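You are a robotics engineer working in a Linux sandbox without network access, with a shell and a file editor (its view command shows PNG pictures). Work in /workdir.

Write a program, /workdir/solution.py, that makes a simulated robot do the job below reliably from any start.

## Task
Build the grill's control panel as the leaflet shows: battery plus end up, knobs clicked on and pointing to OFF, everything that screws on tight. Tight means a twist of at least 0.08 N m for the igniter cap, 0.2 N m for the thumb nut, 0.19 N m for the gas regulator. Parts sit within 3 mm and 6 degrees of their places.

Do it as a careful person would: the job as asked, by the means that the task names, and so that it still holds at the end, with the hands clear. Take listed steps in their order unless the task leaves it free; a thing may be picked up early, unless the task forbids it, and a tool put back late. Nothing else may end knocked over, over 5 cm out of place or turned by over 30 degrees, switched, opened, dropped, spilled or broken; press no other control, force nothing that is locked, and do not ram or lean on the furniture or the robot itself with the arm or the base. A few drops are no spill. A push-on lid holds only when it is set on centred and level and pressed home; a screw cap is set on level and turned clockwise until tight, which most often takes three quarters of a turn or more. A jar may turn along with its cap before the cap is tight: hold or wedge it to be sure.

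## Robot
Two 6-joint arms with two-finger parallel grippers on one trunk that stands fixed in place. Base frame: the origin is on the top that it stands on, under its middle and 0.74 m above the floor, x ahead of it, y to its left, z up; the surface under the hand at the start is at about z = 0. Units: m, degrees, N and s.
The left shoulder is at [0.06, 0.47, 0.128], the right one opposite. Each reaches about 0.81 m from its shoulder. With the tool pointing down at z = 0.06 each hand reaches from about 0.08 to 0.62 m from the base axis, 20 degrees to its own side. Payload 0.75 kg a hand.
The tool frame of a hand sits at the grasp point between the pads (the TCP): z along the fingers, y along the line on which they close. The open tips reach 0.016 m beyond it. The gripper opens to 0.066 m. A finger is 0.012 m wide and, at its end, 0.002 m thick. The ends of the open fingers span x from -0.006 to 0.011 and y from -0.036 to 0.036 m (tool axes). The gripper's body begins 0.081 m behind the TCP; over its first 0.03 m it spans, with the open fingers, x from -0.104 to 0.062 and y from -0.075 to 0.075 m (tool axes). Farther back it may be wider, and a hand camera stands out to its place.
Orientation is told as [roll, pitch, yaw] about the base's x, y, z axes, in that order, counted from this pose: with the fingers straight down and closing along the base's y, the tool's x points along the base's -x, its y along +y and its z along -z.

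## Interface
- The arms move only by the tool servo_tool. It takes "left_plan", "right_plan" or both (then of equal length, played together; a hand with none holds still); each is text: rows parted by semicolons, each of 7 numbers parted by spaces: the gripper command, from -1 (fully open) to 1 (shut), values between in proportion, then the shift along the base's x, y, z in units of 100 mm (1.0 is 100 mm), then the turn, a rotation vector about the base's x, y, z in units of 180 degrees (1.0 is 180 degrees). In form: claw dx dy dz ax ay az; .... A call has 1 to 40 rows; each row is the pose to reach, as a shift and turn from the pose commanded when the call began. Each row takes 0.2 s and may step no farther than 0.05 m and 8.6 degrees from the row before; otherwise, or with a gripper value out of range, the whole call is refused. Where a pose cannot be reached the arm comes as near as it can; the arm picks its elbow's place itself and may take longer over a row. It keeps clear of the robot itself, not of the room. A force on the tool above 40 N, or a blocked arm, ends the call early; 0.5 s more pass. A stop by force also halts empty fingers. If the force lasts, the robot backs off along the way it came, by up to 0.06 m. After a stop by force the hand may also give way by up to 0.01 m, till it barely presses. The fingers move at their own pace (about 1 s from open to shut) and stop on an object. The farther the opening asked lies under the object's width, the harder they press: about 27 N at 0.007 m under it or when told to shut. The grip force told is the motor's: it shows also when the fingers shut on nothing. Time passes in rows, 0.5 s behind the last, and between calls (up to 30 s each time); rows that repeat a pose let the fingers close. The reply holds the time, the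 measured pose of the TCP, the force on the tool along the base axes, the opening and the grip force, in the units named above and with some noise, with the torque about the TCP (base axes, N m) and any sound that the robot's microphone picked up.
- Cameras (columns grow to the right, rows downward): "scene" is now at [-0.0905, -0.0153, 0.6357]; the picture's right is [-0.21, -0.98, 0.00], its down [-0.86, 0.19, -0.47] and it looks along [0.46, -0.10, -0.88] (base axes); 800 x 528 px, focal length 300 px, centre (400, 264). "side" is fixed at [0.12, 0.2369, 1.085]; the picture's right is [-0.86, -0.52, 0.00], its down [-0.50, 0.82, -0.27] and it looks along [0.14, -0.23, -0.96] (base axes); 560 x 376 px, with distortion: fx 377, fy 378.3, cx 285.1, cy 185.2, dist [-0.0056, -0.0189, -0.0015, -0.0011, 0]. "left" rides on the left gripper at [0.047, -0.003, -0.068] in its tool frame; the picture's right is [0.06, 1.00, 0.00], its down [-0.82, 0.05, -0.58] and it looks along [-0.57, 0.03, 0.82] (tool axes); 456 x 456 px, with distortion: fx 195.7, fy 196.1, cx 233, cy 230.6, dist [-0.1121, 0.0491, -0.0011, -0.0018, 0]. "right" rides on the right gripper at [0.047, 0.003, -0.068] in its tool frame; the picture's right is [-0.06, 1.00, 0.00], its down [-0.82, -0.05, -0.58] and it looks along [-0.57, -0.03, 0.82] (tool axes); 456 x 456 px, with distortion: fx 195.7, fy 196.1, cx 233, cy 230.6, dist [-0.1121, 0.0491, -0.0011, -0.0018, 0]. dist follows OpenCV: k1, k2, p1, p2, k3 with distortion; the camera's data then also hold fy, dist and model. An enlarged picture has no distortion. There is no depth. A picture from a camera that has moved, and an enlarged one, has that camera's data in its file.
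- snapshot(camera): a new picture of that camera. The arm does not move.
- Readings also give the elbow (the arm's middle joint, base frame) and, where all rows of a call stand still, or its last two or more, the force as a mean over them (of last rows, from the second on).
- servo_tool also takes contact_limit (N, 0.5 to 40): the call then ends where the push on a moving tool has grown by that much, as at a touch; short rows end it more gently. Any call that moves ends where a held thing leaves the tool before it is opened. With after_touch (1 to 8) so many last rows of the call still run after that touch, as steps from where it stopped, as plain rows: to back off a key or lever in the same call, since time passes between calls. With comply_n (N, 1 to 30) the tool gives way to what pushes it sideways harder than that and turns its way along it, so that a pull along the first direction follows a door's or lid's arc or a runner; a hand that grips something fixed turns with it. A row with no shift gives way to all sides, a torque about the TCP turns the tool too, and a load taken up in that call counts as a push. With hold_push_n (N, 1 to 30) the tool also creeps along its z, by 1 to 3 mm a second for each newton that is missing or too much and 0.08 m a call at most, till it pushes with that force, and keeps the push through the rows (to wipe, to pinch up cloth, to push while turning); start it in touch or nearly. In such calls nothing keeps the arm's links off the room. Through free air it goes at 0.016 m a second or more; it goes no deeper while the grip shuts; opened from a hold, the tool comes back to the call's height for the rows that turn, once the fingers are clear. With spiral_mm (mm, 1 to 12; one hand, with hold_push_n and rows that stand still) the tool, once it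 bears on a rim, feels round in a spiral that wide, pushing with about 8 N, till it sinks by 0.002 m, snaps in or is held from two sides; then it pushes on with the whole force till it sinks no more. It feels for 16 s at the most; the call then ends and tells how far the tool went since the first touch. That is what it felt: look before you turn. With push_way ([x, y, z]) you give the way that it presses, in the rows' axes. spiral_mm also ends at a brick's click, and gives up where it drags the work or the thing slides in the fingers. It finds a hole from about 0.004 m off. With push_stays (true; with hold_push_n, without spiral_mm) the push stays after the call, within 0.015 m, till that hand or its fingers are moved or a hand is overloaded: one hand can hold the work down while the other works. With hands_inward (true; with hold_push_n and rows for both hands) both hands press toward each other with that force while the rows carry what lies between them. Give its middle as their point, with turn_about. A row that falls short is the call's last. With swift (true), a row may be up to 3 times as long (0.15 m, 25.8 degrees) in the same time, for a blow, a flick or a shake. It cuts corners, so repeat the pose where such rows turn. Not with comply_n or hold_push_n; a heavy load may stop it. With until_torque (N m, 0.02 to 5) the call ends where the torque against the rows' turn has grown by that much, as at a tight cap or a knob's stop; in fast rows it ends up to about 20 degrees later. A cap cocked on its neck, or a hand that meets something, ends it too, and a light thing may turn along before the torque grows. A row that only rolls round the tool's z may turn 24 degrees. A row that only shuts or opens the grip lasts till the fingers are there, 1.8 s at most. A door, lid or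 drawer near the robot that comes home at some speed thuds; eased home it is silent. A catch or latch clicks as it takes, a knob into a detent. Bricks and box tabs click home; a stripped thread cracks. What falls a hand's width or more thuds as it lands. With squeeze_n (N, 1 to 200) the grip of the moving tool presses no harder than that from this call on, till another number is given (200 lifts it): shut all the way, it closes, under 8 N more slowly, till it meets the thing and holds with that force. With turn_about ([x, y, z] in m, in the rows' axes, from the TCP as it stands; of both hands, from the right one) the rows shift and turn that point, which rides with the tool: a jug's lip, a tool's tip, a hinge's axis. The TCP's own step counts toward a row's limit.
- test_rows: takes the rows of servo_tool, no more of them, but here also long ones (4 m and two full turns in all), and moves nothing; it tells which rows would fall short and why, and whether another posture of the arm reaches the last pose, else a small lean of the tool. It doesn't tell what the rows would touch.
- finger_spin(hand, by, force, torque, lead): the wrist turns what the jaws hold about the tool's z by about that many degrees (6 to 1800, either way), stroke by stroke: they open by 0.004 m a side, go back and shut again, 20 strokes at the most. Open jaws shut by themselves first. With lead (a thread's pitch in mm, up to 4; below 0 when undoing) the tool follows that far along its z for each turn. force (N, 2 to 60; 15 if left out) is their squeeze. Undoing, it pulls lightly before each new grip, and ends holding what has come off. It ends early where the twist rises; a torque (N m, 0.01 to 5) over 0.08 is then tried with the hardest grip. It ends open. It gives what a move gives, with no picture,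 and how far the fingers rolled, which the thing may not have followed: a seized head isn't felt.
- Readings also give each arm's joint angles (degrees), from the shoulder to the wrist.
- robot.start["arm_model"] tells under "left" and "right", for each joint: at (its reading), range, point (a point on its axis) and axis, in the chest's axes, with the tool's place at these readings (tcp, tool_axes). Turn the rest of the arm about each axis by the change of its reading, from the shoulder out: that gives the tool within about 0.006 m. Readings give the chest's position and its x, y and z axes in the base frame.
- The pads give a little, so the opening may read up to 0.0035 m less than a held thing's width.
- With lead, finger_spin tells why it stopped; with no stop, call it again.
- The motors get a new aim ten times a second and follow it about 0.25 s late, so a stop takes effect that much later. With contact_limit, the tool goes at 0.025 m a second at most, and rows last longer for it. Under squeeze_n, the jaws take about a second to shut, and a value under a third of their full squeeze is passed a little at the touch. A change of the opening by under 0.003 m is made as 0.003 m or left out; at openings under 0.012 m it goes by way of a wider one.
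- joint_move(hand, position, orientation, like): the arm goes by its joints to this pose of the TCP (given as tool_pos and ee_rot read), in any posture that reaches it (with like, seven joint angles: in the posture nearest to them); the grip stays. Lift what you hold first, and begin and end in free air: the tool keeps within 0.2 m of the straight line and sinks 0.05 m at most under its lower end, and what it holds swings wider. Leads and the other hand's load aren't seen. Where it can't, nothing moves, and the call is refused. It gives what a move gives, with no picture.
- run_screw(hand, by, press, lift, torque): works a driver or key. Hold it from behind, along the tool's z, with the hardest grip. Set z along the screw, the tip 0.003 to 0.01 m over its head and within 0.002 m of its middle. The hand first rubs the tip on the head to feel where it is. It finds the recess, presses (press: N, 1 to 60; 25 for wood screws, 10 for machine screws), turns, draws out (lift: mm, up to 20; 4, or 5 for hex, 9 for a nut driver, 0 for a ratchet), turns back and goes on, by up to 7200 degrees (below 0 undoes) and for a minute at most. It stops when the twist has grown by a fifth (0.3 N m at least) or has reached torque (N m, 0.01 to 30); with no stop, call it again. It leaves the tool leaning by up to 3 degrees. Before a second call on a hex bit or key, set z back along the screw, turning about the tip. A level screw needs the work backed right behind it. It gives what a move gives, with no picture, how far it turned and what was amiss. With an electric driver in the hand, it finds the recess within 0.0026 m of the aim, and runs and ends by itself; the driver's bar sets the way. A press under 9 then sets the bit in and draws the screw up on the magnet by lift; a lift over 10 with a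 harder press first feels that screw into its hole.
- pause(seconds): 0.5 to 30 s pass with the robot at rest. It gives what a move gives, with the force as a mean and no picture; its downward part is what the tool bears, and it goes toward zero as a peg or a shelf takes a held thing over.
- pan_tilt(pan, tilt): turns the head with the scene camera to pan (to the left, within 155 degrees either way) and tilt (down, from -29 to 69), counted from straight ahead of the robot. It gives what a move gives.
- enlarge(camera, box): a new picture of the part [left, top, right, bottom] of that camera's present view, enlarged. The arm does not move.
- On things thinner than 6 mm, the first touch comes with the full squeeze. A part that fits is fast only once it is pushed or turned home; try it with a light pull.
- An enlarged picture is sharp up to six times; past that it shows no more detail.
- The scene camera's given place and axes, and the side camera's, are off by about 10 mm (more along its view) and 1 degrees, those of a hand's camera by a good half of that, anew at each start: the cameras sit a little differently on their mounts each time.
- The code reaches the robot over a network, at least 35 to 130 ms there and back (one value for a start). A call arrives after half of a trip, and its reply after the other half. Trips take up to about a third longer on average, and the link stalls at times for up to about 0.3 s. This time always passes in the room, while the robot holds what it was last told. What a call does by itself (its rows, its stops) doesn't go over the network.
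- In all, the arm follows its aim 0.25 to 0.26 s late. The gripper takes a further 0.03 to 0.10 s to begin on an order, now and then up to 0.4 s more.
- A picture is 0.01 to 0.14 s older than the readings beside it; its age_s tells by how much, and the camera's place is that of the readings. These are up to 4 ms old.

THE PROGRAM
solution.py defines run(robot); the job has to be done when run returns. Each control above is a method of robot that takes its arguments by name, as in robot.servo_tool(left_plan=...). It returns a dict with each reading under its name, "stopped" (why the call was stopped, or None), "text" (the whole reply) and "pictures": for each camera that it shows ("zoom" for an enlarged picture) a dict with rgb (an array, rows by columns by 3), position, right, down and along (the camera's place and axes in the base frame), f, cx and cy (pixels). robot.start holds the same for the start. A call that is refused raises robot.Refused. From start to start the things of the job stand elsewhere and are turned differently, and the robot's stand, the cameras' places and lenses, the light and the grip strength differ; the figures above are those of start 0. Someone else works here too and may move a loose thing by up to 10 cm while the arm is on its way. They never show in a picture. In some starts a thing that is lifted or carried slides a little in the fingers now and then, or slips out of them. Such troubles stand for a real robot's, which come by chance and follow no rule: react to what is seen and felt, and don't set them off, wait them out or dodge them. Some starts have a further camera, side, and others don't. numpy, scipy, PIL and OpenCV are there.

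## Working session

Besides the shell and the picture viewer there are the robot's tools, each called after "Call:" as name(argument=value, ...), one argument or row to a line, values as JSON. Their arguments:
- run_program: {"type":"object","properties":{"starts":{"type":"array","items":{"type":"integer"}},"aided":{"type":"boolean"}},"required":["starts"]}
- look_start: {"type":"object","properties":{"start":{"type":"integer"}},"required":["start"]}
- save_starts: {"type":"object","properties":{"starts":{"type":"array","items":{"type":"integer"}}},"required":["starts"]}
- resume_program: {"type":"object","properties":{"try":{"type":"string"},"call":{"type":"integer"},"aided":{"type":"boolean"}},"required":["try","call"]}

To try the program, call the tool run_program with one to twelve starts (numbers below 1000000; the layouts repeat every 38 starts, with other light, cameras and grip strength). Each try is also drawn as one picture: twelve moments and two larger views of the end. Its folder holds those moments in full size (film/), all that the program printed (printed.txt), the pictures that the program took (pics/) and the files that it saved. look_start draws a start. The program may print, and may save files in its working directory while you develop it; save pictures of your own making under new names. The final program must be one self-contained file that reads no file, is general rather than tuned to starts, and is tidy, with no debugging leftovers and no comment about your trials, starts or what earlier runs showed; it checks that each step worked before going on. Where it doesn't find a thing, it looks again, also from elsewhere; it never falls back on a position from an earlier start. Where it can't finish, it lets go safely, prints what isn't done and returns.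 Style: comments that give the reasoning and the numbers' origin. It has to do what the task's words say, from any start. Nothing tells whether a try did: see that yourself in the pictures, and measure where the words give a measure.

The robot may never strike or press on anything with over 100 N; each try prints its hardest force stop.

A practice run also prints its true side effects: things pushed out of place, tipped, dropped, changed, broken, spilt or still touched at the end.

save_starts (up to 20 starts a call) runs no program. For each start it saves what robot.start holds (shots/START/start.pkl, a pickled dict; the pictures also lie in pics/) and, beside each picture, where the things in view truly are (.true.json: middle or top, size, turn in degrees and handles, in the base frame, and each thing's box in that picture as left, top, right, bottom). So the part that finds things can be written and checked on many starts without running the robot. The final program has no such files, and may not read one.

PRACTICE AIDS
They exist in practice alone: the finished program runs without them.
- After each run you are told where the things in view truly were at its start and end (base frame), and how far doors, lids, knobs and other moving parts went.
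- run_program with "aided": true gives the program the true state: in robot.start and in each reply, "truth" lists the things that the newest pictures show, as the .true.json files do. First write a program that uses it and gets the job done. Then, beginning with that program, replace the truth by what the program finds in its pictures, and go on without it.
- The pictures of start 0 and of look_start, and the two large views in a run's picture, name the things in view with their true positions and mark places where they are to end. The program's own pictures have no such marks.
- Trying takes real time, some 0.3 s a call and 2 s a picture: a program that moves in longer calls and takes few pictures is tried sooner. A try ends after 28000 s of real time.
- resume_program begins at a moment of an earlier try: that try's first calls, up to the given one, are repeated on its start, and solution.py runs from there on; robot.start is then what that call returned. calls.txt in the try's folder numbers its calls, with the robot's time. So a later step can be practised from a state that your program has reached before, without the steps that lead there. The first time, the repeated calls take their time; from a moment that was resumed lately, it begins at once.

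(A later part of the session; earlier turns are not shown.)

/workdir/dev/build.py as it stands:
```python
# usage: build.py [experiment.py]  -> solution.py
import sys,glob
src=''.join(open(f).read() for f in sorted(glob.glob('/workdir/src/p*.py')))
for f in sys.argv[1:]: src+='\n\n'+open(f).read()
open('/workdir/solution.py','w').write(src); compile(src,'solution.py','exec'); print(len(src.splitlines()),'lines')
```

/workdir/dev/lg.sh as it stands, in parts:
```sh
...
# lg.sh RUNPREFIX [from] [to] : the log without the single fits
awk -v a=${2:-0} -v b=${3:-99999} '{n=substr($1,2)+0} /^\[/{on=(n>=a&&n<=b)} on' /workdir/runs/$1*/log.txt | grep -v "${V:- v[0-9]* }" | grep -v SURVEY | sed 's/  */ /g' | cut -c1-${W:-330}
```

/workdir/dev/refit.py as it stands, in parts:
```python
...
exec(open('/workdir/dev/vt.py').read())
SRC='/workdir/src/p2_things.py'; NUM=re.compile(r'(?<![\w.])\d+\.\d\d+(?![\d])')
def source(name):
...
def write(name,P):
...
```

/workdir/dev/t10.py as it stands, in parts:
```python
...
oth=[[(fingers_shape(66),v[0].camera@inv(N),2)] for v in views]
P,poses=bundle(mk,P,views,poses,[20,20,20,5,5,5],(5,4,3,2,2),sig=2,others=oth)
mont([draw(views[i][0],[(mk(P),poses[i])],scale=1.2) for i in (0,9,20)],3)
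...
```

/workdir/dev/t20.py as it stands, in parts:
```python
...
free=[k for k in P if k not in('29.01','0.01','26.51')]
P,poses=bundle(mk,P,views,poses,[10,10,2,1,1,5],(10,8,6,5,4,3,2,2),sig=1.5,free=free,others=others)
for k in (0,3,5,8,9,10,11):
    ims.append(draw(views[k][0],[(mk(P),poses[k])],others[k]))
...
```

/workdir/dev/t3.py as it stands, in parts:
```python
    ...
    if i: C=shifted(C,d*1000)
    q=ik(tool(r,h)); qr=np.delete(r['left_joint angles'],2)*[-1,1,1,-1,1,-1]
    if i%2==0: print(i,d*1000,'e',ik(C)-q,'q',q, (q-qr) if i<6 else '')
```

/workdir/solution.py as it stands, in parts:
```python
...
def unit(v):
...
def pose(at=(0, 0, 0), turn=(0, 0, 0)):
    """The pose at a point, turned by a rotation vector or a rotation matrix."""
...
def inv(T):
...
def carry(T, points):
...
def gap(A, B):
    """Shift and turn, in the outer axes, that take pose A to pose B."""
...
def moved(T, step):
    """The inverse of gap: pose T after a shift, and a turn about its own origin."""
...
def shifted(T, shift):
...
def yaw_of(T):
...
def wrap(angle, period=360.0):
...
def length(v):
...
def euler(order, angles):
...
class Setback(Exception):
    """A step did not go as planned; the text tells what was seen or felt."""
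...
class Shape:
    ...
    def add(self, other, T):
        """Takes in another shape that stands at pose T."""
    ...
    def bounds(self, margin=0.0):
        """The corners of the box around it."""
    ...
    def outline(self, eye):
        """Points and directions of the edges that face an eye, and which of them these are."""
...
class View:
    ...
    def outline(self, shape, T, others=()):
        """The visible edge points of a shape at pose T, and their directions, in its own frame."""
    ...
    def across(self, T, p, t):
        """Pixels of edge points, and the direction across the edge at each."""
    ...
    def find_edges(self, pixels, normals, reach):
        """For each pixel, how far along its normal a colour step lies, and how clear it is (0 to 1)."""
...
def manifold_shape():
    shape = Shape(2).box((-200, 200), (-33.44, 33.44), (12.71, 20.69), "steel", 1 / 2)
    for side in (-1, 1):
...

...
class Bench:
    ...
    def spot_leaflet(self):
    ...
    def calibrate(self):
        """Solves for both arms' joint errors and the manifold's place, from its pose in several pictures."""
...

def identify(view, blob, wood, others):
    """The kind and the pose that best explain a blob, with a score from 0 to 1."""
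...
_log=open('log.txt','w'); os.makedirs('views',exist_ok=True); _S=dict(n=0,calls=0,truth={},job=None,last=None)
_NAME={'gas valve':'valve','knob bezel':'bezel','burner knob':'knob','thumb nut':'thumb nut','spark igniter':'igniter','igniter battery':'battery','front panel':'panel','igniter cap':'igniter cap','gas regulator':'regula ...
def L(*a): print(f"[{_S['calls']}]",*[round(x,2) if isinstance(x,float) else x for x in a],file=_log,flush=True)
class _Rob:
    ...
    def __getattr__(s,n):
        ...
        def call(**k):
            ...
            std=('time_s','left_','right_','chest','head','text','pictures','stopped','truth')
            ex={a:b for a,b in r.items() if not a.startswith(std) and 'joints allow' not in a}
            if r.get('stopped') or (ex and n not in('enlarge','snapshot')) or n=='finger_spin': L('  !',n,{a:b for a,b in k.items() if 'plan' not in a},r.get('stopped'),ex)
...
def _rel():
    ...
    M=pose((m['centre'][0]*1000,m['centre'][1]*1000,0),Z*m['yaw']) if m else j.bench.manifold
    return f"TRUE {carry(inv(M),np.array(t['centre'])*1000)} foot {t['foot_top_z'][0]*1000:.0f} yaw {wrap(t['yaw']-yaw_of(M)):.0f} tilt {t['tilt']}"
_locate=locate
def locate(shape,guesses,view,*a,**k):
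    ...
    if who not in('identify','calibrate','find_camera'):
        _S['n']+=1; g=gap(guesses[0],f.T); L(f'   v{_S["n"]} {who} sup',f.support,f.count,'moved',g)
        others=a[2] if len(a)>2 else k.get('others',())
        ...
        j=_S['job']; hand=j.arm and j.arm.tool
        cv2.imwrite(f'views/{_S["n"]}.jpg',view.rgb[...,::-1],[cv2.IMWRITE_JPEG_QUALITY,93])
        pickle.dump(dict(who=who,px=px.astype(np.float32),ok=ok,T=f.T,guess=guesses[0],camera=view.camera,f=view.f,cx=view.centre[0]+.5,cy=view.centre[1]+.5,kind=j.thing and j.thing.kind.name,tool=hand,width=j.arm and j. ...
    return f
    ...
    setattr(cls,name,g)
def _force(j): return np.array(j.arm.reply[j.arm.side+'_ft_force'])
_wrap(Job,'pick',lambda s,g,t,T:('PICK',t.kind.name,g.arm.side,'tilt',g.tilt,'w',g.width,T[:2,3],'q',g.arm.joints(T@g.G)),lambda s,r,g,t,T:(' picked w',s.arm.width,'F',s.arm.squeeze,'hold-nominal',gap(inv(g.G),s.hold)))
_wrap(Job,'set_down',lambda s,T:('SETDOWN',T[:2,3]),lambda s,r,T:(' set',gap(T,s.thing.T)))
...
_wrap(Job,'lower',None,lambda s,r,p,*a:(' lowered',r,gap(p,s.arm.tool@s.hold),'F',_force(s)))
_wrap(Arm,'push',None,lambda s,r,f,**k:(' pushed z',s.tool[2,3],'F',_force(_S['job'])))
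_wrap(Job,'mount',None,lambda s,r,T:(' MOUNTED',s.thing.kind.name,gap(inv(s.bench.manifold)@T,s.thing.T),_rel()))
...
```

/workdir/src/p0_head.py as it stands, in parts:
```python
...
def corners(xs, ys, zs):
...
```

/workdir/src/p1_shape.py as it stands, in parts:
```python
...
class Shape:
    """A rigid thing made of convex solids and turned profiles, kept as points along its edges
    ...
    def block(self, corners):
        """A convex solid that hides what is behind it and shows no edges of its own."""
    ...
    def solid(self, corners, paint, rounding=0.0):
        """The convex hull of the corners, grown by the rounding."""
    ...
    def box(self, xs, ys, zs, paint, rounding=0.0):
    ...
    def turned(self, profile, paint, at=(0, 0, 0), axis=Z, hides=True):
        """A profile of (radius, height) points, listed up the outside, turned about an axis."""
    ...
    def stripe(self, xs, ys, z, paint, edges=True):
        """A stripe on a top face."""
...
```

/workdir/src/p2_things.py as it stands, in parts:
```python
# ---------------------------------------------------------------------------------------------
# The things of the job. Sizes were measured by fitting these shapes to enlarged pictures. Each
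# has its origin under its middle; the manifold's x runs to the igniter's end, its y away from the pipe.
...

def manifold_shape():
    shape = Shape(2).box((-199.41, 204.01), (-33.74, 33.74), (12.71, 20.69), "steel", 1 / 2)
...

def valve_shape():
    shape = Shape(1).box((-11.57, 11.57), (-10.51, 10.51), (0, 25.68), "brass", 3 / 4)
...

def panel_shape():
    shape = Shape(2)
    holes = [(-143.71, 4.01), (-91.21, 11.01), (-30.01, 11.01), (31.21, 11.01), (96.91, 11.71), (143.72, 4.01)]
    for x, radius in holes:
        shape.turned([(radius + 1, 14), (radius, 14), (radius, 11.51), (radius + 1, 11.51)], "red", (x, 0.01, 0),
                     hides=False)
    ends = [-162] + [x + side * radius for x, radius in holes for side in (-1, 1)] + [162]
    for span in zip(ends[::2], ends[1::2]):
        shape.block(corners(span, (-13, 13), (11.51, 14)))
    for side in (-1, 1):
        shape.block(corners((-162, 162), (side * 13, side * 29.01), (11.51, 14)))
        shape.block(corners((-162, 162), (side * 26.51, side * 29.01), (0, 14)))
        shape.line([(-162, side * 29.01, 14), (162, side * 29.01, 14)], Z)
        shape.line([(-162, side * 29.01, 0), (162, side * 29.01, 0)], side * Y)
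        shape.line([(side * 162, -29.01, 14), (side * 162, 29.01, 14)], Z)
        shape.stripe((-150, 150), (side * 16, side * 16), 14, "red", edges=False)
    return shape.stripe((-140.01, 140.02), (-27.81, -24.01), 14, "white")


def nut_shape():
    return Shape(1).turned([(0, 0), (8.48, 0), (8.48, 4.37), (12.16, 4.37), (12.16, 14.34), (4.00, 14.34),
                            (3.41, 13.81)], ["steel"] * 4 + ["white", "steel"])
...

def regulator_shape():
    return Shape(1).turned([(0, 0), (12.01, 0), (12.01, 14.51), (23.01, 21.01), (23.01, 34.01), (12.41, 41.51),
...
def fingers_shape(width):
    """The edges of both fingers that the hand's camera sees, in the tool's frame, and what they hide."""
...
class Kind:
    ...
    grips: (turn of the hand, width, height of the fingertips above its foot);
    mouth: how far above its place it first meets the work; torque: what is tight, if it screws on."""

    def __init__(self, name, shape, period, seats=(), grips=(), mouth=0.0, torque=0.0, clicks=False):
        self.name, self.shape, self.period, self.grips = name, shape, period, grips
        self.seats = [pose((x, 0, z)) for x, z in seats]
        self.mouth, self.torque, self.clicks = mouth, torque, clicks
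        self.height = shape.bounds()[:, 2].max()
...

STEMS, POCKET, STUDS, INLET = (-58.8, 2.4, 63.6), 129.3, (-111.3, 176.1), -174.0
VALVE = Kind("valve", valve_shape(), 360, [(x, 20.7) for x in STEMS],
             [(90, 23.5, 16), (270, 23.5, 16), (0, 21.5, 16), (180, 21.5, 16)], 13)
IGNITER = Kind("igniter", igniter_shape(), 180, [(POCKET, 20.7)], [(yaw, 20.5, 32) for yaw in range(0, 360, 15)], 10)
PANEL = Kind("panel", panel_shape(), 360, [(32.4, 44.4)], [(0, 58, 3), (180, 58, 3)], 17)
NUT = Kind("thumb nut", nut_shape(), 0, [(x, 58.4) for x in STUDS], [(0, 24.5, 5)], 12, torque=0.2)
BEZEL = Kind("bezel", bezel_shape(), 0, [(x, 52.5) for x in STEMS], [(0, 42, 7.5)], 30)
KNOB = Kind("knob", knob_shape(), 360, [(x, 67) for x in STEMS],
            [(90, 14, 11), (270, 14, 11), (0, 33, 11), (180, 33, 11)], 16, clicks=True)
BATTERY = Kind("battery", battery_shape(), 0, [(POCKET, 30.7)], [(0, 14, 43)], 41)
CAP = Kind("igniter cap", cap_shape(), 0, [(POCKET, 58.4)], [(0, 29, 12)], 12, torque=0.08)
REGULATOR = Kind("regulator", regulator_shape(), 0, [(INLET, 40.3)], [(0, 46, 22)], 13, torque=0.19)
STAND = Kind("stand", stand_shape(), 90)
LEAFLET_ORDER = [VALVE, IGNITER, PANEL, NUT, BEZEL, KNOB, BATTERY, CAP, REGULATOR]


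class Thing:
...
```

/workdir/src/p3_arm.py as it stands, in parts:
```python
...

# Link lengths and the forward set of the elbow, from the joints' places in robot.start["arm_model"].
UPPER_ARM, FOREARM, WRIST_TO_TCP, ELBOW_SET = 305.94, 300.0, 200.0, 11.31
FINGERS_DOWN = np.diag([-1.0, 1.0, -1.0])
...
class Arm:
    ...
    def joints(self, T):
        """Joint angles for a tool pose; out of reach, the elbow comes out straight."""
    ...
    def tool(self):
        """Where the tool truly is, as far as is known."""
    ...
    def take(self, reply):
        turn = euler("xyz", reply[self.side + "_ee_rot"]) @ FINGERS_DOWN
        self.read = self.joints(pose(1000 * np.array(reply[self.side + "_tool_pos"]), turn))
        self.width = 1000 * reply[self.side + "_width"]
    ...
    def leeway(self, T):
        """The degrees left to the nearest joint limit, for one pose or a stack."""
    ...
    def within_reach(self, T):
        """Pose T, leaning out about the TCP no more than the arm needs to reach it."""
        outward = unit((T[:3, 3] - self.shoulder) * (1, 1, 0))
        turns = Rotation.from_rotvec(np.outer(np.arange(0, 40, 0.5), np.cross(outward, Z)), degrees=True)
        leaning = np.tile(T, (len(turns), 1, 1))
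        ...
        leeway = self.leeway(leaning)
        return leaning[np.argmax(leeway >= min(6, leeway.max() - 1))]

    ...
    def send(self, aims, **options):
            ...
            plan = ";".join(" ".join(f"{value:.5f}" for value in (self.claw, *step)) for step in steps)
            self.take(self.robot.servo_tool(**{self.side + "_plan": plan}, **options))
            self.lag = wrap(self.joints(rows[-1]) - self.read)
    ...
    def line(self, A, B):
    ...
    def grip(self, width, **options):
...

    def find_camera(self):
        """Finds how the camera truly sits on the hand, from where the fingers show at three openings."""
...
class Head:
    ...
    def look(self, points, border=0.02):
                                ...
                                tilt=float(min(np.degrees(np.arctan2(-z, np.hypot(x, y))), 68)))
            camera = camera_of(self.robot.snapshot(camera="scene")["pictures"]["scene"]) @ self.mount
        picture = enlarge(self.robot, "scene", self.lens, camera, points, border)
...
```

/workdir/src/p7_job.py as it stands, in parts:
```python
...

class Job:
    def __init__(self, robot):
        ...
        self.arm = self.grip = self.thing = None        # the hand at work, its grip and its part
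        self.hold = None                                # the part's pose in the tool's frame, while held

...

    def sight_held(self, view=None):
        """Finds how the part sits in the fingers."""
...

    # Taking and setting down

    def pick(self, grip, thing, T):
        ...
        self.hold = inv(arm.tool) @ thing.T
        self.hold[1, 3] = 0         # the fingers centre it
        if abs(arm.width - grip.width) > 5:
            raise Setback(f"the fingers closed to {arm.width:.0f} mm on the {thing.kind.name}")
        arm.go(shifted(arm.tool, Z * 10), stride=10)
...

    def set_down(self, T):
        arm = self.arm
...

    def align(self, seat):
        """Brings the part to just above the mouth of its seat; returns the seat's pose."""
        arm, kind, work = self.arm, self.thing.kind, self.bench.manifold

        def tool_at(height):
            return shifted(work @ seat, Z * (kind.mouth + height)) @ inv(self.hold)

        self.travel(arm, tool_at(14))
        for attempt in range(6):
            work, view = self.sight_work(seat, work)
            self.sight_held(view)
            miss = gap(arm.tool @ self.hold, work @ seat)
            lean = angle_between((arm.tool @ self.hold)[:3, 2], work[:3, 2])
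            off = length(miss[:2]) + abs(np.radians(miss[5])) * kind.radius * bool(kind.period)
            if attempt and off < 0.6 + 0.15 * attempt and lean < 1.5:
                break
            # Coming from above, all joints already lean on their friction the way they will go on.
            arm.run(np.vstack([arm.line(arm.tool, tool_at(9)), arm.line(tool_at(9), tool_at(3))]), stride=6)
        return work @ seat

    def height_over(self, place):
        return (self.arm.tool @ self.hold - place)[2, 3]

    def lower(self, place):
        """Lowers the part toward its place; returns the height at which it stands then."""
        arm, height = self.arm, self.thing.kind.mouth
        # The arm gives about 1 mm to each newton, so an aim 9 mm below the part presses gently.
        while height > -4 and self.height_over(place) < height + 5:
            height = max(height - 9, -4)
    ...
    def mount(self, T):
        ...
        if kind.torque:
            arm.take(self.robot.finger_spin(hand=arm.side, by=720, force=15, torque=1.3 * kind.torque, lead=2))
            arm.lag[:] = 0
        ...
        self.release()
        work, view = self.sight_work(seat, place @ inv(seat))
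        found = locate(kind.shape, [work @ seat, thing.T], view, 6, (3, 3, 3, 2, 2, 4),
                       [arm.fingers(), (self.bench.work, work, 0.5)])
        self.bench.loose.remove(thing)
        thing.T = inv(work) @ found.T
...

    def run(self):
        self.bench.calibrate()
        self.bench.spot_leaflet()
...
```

View /workdir/dev/v.png

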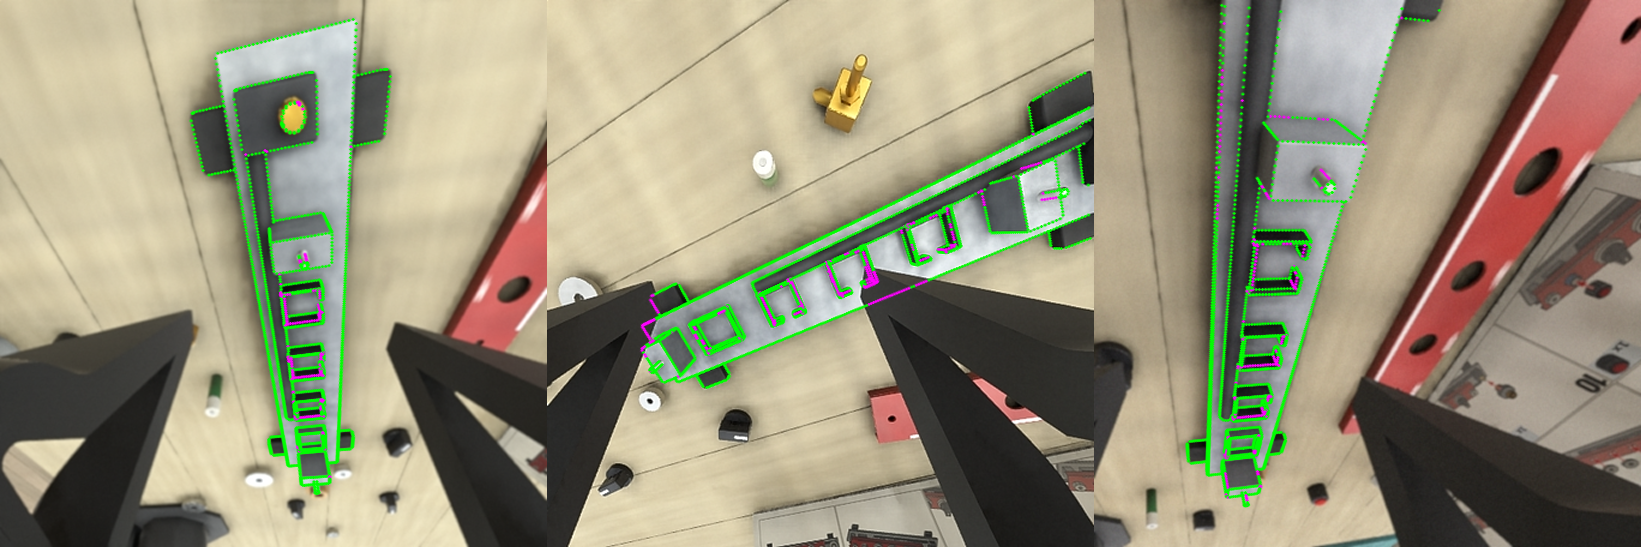

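```bash
cd /workdir && python3 - <<'E'
p='/workdir/src/p2_things.py'; t=open(p).read()
i=t.index('def manifold_shape'); j=t.index('def valve_shape')
t=t[:i]+'''STEMS, POCKET, STUDS, INLET = (-57, 5, 67), 133, (-110, 180), -173      # places along the manifold


def manifold_shape():
    shape = Shape(2).box((-200, 202.01), (-34, 34), (12, 20), "steel", 0.5)
    for span in ((-180, -150), (155, 185)):
        shape.box(span, (-55, 55), (0, 12), "black", 2)
    shape.box((-186, -160), (-27, 13), (20, 40), "black", 2)
    shape.turned([(5.91, 40), (5.91, 53.01), (5.01, 54), (0, 54)], "brass", at=(INLET, 0, 0))
    shape.turned([(5.5, -160), (5.5, 82.5), (0, 82.5)], "black", at=(0, -20.5, 25.5), axis=X)
    for x in STUDS:
        shape.box((x - 10, x + 10), (-18, 18), (20, 56), "steel", 0.7)
        shape.turned([(2.9, 56), (2.9, 70), (1.9, 71), (0, 71)], "steel", at=(x, 0, 0))

    def wall(x, inward, half, span, top, paint):
        section = [(0, 20), (3.21, 20), (3.21, top), (1.51, top), (0, top - 2.11)]
        shape.solid([(x, 0, z) - inward * (half + out) + np.cross(Z, inward) * end
                     for out, z in section for end in span], paint)

    for x, (long, wide, top, paint) in [(x, (12.81, 12.71, 33.01, "black")) for x in STEMS] + [
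            (POCKET, (16.81, 13.81, 30.01, "steel"))]:
        for inward in (X, -X):
            wall(x, inward, long, (-wide - 3.21, wide + 3.21), top, paint)
        wall(x, Y, wide, (-long, long), top, paint)
        for span in [(-long, -5.5), (5.5, long)] if paint == "black" else [(-long, long)]:
            wall(x, -Y, wide, span, top, paint)
    return shape


'''+t[j:]
i=t.index('def panel_shape'); j=t.index('def nut_shape')
t=t[:i]+'''def panel_shape():
    shape = Shape(2)
    holes = [(-145, 3.61), (-92, 11.51), (-30, 11.51), (32, 11.51), (98, 11.52), (145, 3.61)]
    for x, radius in holes:
        around = np.linspace(0, 2 * np.pi, int(3 * radius))
        shape.line(np.c_[x + radius * np.cos(around), radius * np.sin(around), 14 + 0 * around], Z)
    ends = [-162] + [x + side * radius for x, radius in holes for side in (-1, 1)] + [162]
    for span in zip(ends[::2], ends[1::2]):
        shape.block(corners(span, (-13, 13), (12, 14)))
    for side in (-1, 1):
        shape.block(corners((-162, 162), (side * 13, side * 29), (12, 14)))
        shape.block(corners((-162, 162), (side * 27, side * 29), (0, 14)))
        shape.line([(-162, side * 28.91, 14), (162, side * 28.91, 14)], Z)
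        shape.line([(-162, side * 29, 0), (162, side * 29, 0)], side * Y)
        shape.line([(side * 162, -29, 14), (side * 162, 29, 14)], Z)
        shape.stripe((-150, 150), (side * 16, side * 16), 14, "red", edges=False)
    shape.line([(-125.01, -22.81, 14), (125.02, -22.81, 14)], Z)
    return shape.stripe((-125, 125), (-27.5, -23), 14, "white", edges=False)


'''+t[j:]
t=t.replace('STEMS, POCKET, STUDS, INLET = (-58.8, 2.4, 63.6), 129.3, (-111.3, 176.1), -174.0\n','')
t=t.replace('20.7) for x in STEMS','20) for x in STEMS').replace('[(POCKET, 20.7)]','[(POCKET, 20)]').replace('[(32.4, 44.4)]','[(35, 44)]').replace('(x, 58.4) for x in STUDS','(x, 58) for x in STUDS').replace('[(INLET, 40.3)]','[(INLET, 40)]').replace('(POCKET, 30.7)','(POCKET, 30)').replace('(POCKET, 58.4)','(POCKET, 58)')
open(p,'w').write(t)
E
sed -i "s/sig=2,others=oth/sig=.5,others=oth/; s/^mont.*//" dev/t10.py; OMP_NUM_THREADS=1 python3 dev/t10.py
sed -i "s/^free=.*/free=None/; s/for k in (0,3,5,8,9,10,11)/for k in (8,10,11)/; s/(10,8,6,5,4,3,2,2)/(8,6,4,3,2,2)/" dev/t20.py; OMP_NUM_THREADS=1 python3 dev/t20.py
```

```text
202.01=200.06, 5.91=5.59, 53.01=53.08(±0.3), 5.01=5.01, 3.21=3.18, 1.51=3.07, 2.11=2.25(±0.2), 12.81=12.86, 12.71=11.91, 33.01=33.01(±0.2), 16.81=16.73, 13.81=13.73, 30.01=30.78(±0.2)
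support [0.88 0.87 0.86 0.86 0.86 0.88 0.85 0.84 0.87 0.88 0.86 0.84 0.86 0.85 0.86 0.9  0.9  0.87 0.89 0.88 0.86 0.83 0.89 0.87 0.79 0.88 0.79 0.81 0.85 0.88 0.9  0.85 0.84
 0.88 0.81 0.86 0.9  0.86 0.88 0.86]
3.61=3.38(±0.2), 11.51=11.49, 11.52=11.48(±0.2), 28.91=28.25, 125.01=125.01(±1.5), 22.81=23.87, 125.02=125.02(±1.5)
support [1.   1.   1.   1.   0.99 1.   1.   0.99 0.99 0.99 0.99 0.96]
```

View /workdir/dev/v.png

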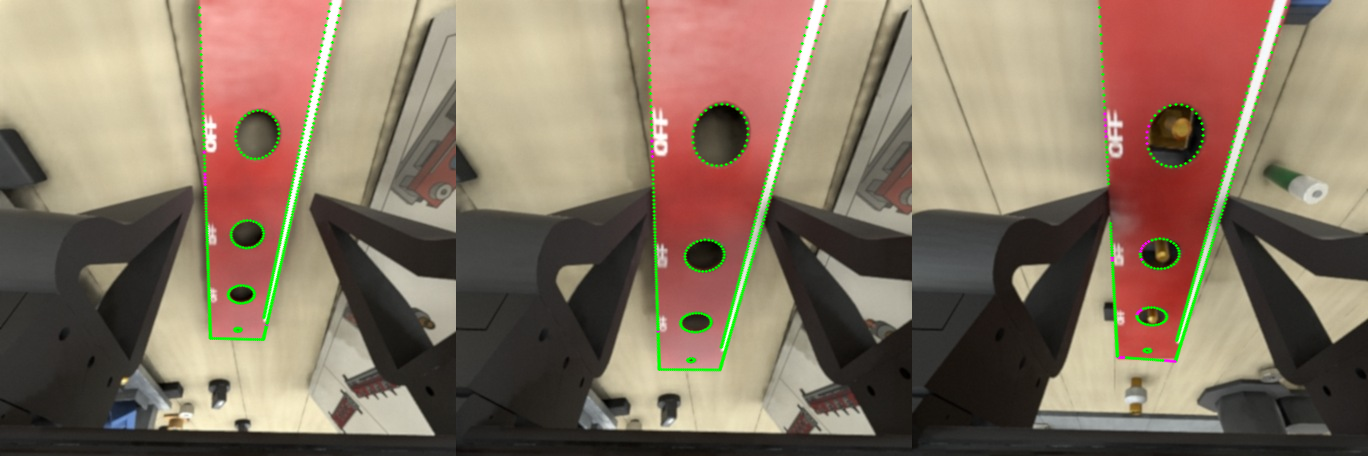

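```bash
cd /workdir && python3 - <<'E'
p='/workdir/src/p2_things.py'; t=open(p).read()
for a,b in [('(-200, 202.01)','(-200, 200)'),('(5.91, 40), (5.91, 53.01), (5.01, 54)','(5.8, 40), (5.8, 53), (5, 54)'),('(3.21, 20), (3.21, top), (1.51, top), (0, top - 2.11)','(3.2, 20), (3.2, top), (2.4, top), (0, top - 2.2)'),
 ('(12.81, 12.71, 33.01,','(12.8, 11.9, 33,'),('(16.81, 13.81, 30.01,','(16.7, 13.7, 30.8,'),('-wide - 3.21, wide + 3.21','-wide - 3.2, wide + 3.2'),
 ('(-145, 3.61), (-92, 11.51), (-30, 11.51), (32, 11.51), (98, 11.52), (145, 3.61)','(-145, 3.5), (-92, 11.5), (-30, 11.5), (32, 11.5), (98, 11.5), (145, 3.5)'),('28.91','28.4'),('(-125.01, -22.81, 14), (125.02, -22.81, 14)','(-128, -23.9, 14), (128, -23.9, 14)'),('(-27.5, -23), 14','(-27.5, -24), 14')]:
    assert a in t,a; t=t.replace(a,b)
t=t.replace('''    mouth: how far above its place it first meets the work; torque: what is tight, if it screws on."""

    def __init__(self, name, shape, period, seats=(), grips=(), mouth=0.0, torque=0.0, clicks=False):''','''    mouth: how far above its place it first meets the work; onto: the part that it goes on, if any;
    torque: what is tight, if it screws on."""

    def __init__(self, name, shape, period, seats=(), grips=(), mouth=0.0, onto=None, torque=0.0, clicks=False):''')
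t=t.replace('self.mouth, self.torque, self.clicks = mouth, torque, clicks','self.mouth, self.onto, self.torque, self.clicks = mouth, onto, torque, clicks')
t=t.replace('(180, 33, 11)], 16, clicks','(180, 33, 11)], 16, VALVE, clicks').replace('[(0, 14, 43)], 41)','[(0, 14, 43)], 41, IGNITER)').replace('[(0, 29, 12)], 12, torque','[(0, 29, 12)], 12, IGNITER, torque')
open(p,'w').write(t)

p='/workdir/src/p7_job.py'; t=open(p).read()
i=t.index('    def sight_held'); j=t.index('    # Taking and setting down')
t=t[:i]+'''    def sight_held(self):
        """Finds how the part sits in the fingers. All of this is reckoned in the tool's frame."""
        arm, shape = self.arm, self.thing.kind.shape
        view = arm.look(carry(arm.tool @ self.hold, shape.bounds(8)), border=0.03)
        view.camera, fingers = arm.mount, [(fingers_shape(round(arm.width)), pose(), 1.5)]
        # A picture tells little along its line of sight, so the pose that it was gripped at weighs in.
        found = fit(shape, self.hold, [view], (0.7, 0.3, 0.7, 0.5, 0.5, 0.7), fingers, (8, 5, 3, 2), self.gripped)
        if found.support < 0.5:
            raise Setback(f"the {self.thing.kind.name} does not show in the fingers")
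        self.hold = found.T

    def sight_work(self, seat):
        """The manifold's pose as the hand's camera sees it around a seat, and the picture."""
        arm, reach, expected = self.arm, max(70, self.thing.kind.radius + 20), self.bench.manifold
        view = arm.look(carry(expected @ seat, corners((-reach, reach), (-45, 45), (-20, 30))), border=0.03)
        found = locate(self.bench.work, [expected], view, 10, (4, 4, 3, 0.4, 0.4, 0.7), self.in_the_way())
        if found.support < 0.45:
            raise Setback("the manifold is not where it was")
        return found.T, view

    def in_the_way(self):
        held = self.thing.T if self.hold is None else self.arm.tool @ self.hold
        return [self.arm.fingers(), (self.thing.kind.shape, held, 2)]

    def sight_seat(self, seat):
        """The pose that the part is to come to."""
        kind, mounted = self.thing.kind, self.bench.mounted
        work, _ = self.sight_work(seat)
        if kind.onto is None:
            return work @ seat
        # The part that it goes on has about a millimetre of play in its own seat.
        host = min((each for each in mounted if each.kind is kind.onto), key=lambda each: length(gap(each.T, seat)[:2]))
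        view = self.arm.look(carry(work @ host.T, host.kind.shape.bounds(8)), border=0.03)
        others = [(each.kind.shape, work @ each.T, 0.5) for each in mounted if each is not host]
        found = fit(host.kind.shape, work @ host.T, [view], (1, 1, 0.3, 0.3, 0.3, 0.3), self.in_the_way() + others)
        top = carry(found.T, Z * host.kind.height)
        return shifted(work @ seat, (top - carry(work @ seat, Z * (top - (work @ seat)[:3, 3])[2])) * (1, 1, 0))

'''+t[j:]
t=t.replace('''        self.hold[1, 3] = 0         # the fingers centre it
''','''        self.hold[1, 3] = 0         # the fingers centre it
        self.gripped = self.hold
''')
t=t.replace('''        self.hold = None                                # the part's pose in the tool's frame, while held''','''        self.hold = self.gripped = None                 # the part's pose in the tool's frame: now, and at first''')
i=t.index('    def align'); j=t.index('    def height_over')
t=t[:i]+'''    def align(self, seat):
        """Brings the part to just above the mouth of its seat; returns the seat's pose."""
        arm, kind = self.arm, self.thing.kind
        over = shifted(self.bench.manifold @ seat, Z * (LOOK_HEIGHT - seat[2, 3])) @ inv(self.hold)
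        # The part would hide its seat, so the look is taken with the part held aside.
        if kind is PANEL:
            aside = 60 * over[:3, 1] * np.sign(over[:3, 1] @ (arm.shoulder - over[:3, 3]))
        else:
            aside = -(kind.radius + 10) * unit(over[:3, 0] * (1, 1, 0))
        self.travel(arm, arm.within_reach(shifted(over, aside)))
        self.sight_held()
        place = self.sight_seat(seat)

        def tool_at(height):
            return arm.within_reach(shifted(place, Z * (kind.mouth + height)) @ inv(self.hold))

        top = tool_at(max(LOOK_HEIGHT - seat[2, 3] - kind.mouth, 9))
        arm.run(np.vstack([arm.line(arm.tool, top), arm.line(top, tool_at(9))]), stride=20)
        self.sight_held()
        for attempt in range(6):
            # Coming from above, all joints already lean on their friction the way they will go on.
            arm.run(np.vstack([arm.line(arm.tool, tool_at(9)), arm.line(tool_at(9), tool_at(3))]), stride=6)
            miss = gap(arm.tool @ self.hold, place)
            if length(miss[:2]) + abs(np.radians(miss[5])) * kind.radius * bool(kind.period) < 0.6 + 0.15 * attempt:
                break
        return place

'''+t[j:]
i=t.index('        work, view = self.sight_work(seat, place @ inv(seat))'); j=t.index('        self.bench.loose.remove')
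t=t[:i]+'''        work, view = self.sight_work(seat)
        found = fit(kind.shape, work @ seat, [view], (1.5, 1.5, 0.5, 0.5, 0.5, 4),
                    [arm.fingers(), (self.bench.work, work, 0.5)])
'''+t[j:]
t=t.replace('''class Job:''','''LOOK_HEIGHT = 102.0         # a part's foot passes over the finished work at this height


class Job:''')
open(p,'w').write(t)
p='/workdir/src/p3_arm.py'; t=open(p).read()
t=t.replace('''        outward = unit((T[:3, 3] - self.shoulder) * (1, 1, 0))
''','''        if self.leeway(T) > 2:
            return T
        outward = unit((T[:3, 3] - self.shoulder) * (1, 1, 0))
''').replace('leeway >= min(6, leeway.max() - 1)','leeway >= min(2, leeway.max() - 1)')
open(p,'w').write(t)
E
cat > dev/h.py <<'E'
# dev harness: logs to log.txt, keeps fitted views in views/, prints a short summary
import os,sys,time,pickle,traceback,json
np.set_printoptions(precision=1,suppress=True,linewidth=200)
_log=open('log.txt','w'); os.makedirs('views',exist_ok=True); _S=dict(n=0,calls=0,truth={},job=None,last=None,cmd={},depth=0)
_NAME={'gas valve':'valve','knob bezel':'bezel','burner knob':'knob','thumb nut':'thumb nut','spark igniter':'igniter','igniter battery':'battery','front panel':'panel','igniter cap':'igniter cap','gas regulator':'regulator','gas manifold':'manifold'}
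_CFG=json.load(open('/workdir/dev/cfg.json'))
def L(*a): print(f"[{_S['calls']}]",*[round(x,2) if isinstance(x,float) else x for x in a],file=_log,flush=True)
def _read(r,s): return pose(1000*np.array(r[s+'_tool_pos']),euler('xyz',r[s+'_ee_rot'])@FINGERS_DOWN)
class _Rob:
    def __init__(s,r,start): s.r=r; s.start=start; s.Refused=r.Refused
    def __getattr__(s,n):
        f=getattr(s.r,n)
        def call(**k):
            _S['calls']+=1; r=f(**k); _S['last']=r
            if r.get('truth'): _S['truth']=r['truth']
            std=('time_s','left_','right_','chest','head','text','pictures','stopped','truth')
            ex={a:b for a,b in r.items() if not a.startswith(std) and 'joints allow' not in a}
            if r.get('stopped') or (ex and n not in('enlarge','snapshot')) or n=='finger_spin': L('  !',n,{a:b for a,b in k.items() if 'plan' not in a},r.get('stopped'),ex)
            for sd in ('left','right'):
                if n=='servo_tool' and sd+'_plan' in k:
                    row=np.array(k[sd+'_plan'].split(';')[-1].split(),float)[1:]*np.repeat((100,180),3)
                    c=_S['cmd'][sd]=moved(_S['cmd'].get(sd,_read(s.start,sd)),row)
                    L('   c',sd[0],k[sd+'_plan'].count(';')+1,'at',_read(r,sd)[:3,3],'cmd-read',gap(_read(r,sd),c),'F',np.array(r[sd+'_ft_force']),'w',r[sd+'_width']*1000,'el',r[sd+'_joint angles'][3])
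            return r
        return call
def _true(name,near):
    c=[t for t in _S['truth'] if _NAME.get(t['name'])==name]
    if not c: return None
    return min(c,key=lambda t:length(np.array(t['centre'][:2])*1000-near[:2]))
def _rel():
    j=_S['job']; th=j.thing
    if th is None: return ''
    T=th.T if j.hold is None else j.arm.tool@j.hold
    if th in j.bench.mounted: T=j.bench.manifold@T
    t=_true(th.kind.name,T[:3,3]); m=_true('manifold',T[:3,3])
    if not t: return ''
    M=pose((m['centre'][0]*1000,m['centre'][1]*1000,0),Z*m['yaw']) if m else j.bench.manifold
    return f"TRUE {carry(inv(M),np.array(t['centre'])*1000)} foot {t['foot_top_z'][0]*1000:.0f} yaw {wrap(t['yaw']-yaw_of(M)):.0f} tilt {t['tilt']}"
def _keep(who,shape,guess,view,f,others):
    _S['n']+=1; L(f'   v{_S["n"]} {who} sup',f.support,f.count,'moved',gap(guess,f.T))
    p,t,_=view.outline(shape,f.T,others); px,n=view.across(f.T,p,t) if len(p) else (np.zeros((0,2)),)*2
    ok=np.zeros(0,bool)
    if len(p): off,cl=view.find_edges(px,n,2); ok=(abs(off)<1.6)&(cl>.25)
    j=_S['job']; hand=j.arm and j.arm.tool
    cv2.imwrite(f'views/{_S["n"]}.jpg',view.rgb[...,::-1],[cv2.IMWRITE_JPEG_QUALITY,93])
    pickle.dump(dict(who=who,px=px.astype(np.float32),ok=ok,T=f.T,guess=guess,camera=view.camera,f=view.f,cx=view.centre[0]+.5,cy=view.centre[1]+.5,kind=j.thing and j.thing.kind.name,tool=hand,width=j.arm and j.arm.width,sup=f.support,
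        mounted=[(t.kind.name,t.T) for t in j.bench.mounted]),open(f'views/{_S["n"]}.pkl','wb'))
_locate,_fit=locate,fit
_QUIET=('identify','calibrate','find_camera','<genexpr>','<listcomp>','<lambda>')
def locate(shape,guesses,view,reach,spread,others=(),**k):
    f=_locate(shape,guesses,view,reach,spread,others,**k); who=sys._getframe(1).f_code.co_name
    if who not in _QUIET: _keep(who,shape,guesses[0],view,f,others)
    return f
def fit(shape,T,views,spread,others=(),*a,**k):
    f=_fit(shape,T,views,spread,others,*a,**k); who=sys._getframe(1).f_code.co_name
    if who not in _QUIET: _keep(who,shape,T,views[0],f,others)
    return f
def _wrap(cls,name,before=None,after=None):
    f=getattr(cls,name)
    def g(s,*a,**k):
        if before: L(*before(s,*a,**k))
        r=f(s,*a,**k)
        if after: L(*after(s,r,*a,**k))
        return r
    setattr(cls,name,g)
def _force(j): return np.array(j.arm.reply[j.arm.side+'_ft_force'])
_KINDS={k.name:k for k in LEAFLET_ORDER+[STAND]}
def _save(j):
    b=j.bench; st={k:v for k,v in j.robot.start.items()}
    pickle.dump(dict(start=st,calls=_S['calls'],cmd=_S['cmd'],manifold=b.manifold,leaflet=b.leaflet,loose=[(t.kind.name,t.T) for t in b.loose],mounted=[(t.kind.name,t.T) for t in b.mounted],
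      arms=[{k:getattr(a,k) for k in('lag','error','claw','read','width','mount')} for a in b.arms],head=(b.head.told,b.head.mount),wood=getattr(j.survey,'wood',None)),open(f'state{len(b.mounted)}.pkl','wb'))
    return ('STATE',len(b.mounted),'t',_S['last'].get('time_s'))
def _load(robot,path):
    d=pickle.load(open(path,'rb')); j=Job(_Rob(robot,d['start'])); b=j.bench; _S.update(calls=d['calls'],cmd=d['cmd'])
    b.manifold,b.leaflet=d['manifold'],d['leaflet']; b.loose=[Thing(_KINDS[n],T) for n,T in d['loose']]; b.mounted=[Thing(_KINDS[n],T) for n,T in d['mounted']]
    for t in b.mounted: b.work=Shape().add(b.work,pose()).add(t.kind.shape,t.T)
    for a,v in zip(b.arms,d['arms']): a.__dict__.update(v)
    b.head.told,b.head.mount=d['head']; j.survey.wood=d['wood']; j.prepare=lambda:None
    return j
_wrap(Job,'pick',lambda s,g,t,T:('PICK',t.kind.name,g.arm.side,'tilt',g.tilt,'w',g.width,T[:2,3],'q',g.arm.joints(T@g.G)),lambda s,r,g,t,T:(' picked w',s.arm.width,'F',s.arm.squeeze,'hold-nominal',gap(inv(g.G),s.hold)))
_wrap(Job,'set_down',lambda s,T:('SETDOWN',T[:2,3]),lambda s,r,T:(' set',gap(T,s.thing.T)))
_wrap(Job,'align',lambda s,seat:(' ALIGN',seat[:3,3],'q',s.arm.joints(s.bench.manifold@seat@inv(s.hold))),lambda s,r,seat:(' aligned',gap(r,s.arm.tool@s.hold),'hold-nominal',gap(inv(s.grip.G),s.hold),_rel()))
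_wrap(Job,'lower',None,lambda s,r,p,*a:(' lowered',r,gap(p,s.arm.tool@s.hold),'F',_force(s)))
_wrap(Arm,'push',None,lambda s,r,f,**k:(' pushed z',s.tool[2,3],'F',_force(_S['job'])))
_wrap(Job,'mount',None,lambda s,r,T:(' MOUNTED',s.thing.kind.name,gap(inv(s.bench.manifold)@T,s.thing.T),_rel()))
_wrap(Job,'fill',None,lambda s,r,*a:_save(s))
_wrap(Job,'prepare',None,lambda s,r,*a:_save(s))
_wrap(Survey,'run',None,lambda s,r:('SURVEY',[(t.kind.name,*t.T[:2,3].round().astype(int).tolist()) for t in s.bench.loose]))
_init=Setback.__init__
def _sb(s,m): _init(s,m); L('SETBACK',m); print('!',_S['calls'],m)
Setback.__init__=_sb
def run(robot):
    j=_S['job']=_load(robot,_CFG['resume']) if 'arm_model' not in robot.start or _CFG.get('force') else Job(_Rob(robot,robot.start)); t0=time.process_time(); w0=time.time()
    try: j.run()
    except Exception: L(traceback.format_exc()); print(traceback.format_exc().splitlines()[-1])
    print('mounted',len(j.bench.mounted),'cpu',round(time.process_time()-t0),'wall',round(time.time()-w0))
E
echo '{}' > dev/cfg.json
python3 - <<'E'
p='/workdir/src/p7_job.py'; t=open(p).read()
i=t.index('    def run(self):')
t=t[:i]+'''    def prepare(self):
        self.bench.calibrate()
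        self.bench.spot_leaflet()
        self.survey.run()

    def run(self):
        self.prepare()
        for kind, seat in STEPS[len(self.bench.mounted):]:
            self.fill(kind, seat)
        for arm in self.bench.arms:
            self.park(arm)
'''
open(p,'w').write(t)
p='/workdir/src/p2_things.py'; t=open(p).read()
t=t.replace('''BATTERY, CAP, REGULATOR]
''','''BATTERY, CAP, REGULATOR]
STEPS = [(kind, seat) for kind in LEAFLET_ORDER for seat in kind.seats]
''')
open(p,'w').write(t)
E
sed -i 's/grep -v "${V:- v\[0-9\]\* }"/grep -Ev "${V:- v[0-9]+ | c [lr] }"/' dev/lg.sh; cat dev/lg.sh; python3 dev/build.py dev/h.py && python3 -c "import ast;ast.parse(open('solution.py').read())"
```

```text
#!/bin/bash
# lg.sh RUNPREFIX [from] [to] : the log without the single fits
awk -v a=${2:-0} -v b=${3:-99999} '{n=substr($1,2)+0} /^\[/{on=(n>=a&&n<=b)} on' /workdir/runs/$1*/log.txt | grep -Ev "${V:- v[0-9]+ | c [lr] }" | grep -v SURVEY | sed 's/  */ /g' | cut -c1-${W:-330}
1559 lines
```

Call:
run_program(
  starts=[0],
  aided=true,
)

```text
start 0: the program ran to its end; ended at 385 s after 266 calls; force stops 0; side effects: none; picture: runs/017_start0/film.png
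truly, at the start (base frame, m): gas manifold middle [0.334, -0.022, 0.036], turned -88.0 degrees; gas valve middle [0.107, 0.174, 0.031], turned -41.0 degrees; knob bezel middle [0.062, 0.322, 0.007], turned -112.0 degrees; gas valve middle [0.218, 0.005, 0.031], turned 135.0 degrees; knob bezel middle [0.258, -0.274, 0.007], turned 110.0 degrees; gas valve middle [0.296, 0.287, 0.031], turned -85.0 degrees; knob bezel middle [0.128, -0.364, 0.007], turned 174.0 degrees; spark igniter middle [0.379, 0.234, 0.026], turned 108.0 degrees; igniter battery middle [0.239, -0.059, 0.025], turned 58.0 degrees; front panel middle [0.515, 0.11, 0.007], turned 82.0 degrees; burner knob middle [0.451, -0.195, 0.013], turned -26.0 degrees; burner knob middle [0.473, -0.383, 0.013], turned -172.0 degrees; burner knob middle [0.311, -0.393, 0.013], turned 17.0 degrees; thumb nut middle [0.385, -0.269, 0.008], turned 143.0 degrees; thumb nut middle [0.381, -0.533, 0.008], turned 136.0 degrees; igniter cap middle [0.108, 0.005, 0.015], turned -161.0 degrees
truly, at the end (base frame, m): gas manifold middle [0.334, -0.022, 0.036], turned -88.0 degrees; gas valve middle [0.343, -0.089, 0.051], turned -89.0 degrees; knob bezel middle [0.062, 0.322, 0.007], turned -112.0 degrees; gas valve middle [0.341, -0.026, 0.051], turned -89.0 degrees; knob bezel middle [0.258, -0.274, 0.007], turned 110.0 degrees; gas valve middle [0.34, 0.035, 0.051], turned -89.0 degrees; knob bezel middle [0.128, -0.363, 0.007], turned 174.0 degrees; spark igniter middle [0.337, -0.154, 0.046], turned 92.0 degrees; igniter battery middle [0.239, -0.059, 0.025], turned 58.0 degrees; front panel middle [0.335, -0.056, 0.052], turned -88.0 degrees; burner knob middle [0.451, -0.195, 0.013], turned -26.0 degrees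; burner knob middle [0.473, -0.383, 0.013], turned -172.0 degrees; burner knob middle [0.311, -0.393, 0.013], turned 17.0 degrees; thumb nut middle [0.385, -0.269, 0.008], turned 143.0 degrees; thumb nut middle [0.418, -0.069, 0.008], turned 60.0 degrees; igniter cap middle [0.108, 0.005, 0.015], turned -161.0 degrees
! 266 the thumb nut is not where it was
<run_path>.Setback: the thumb nut is not where it was
mounted 5 cpu 42 wall 297
```

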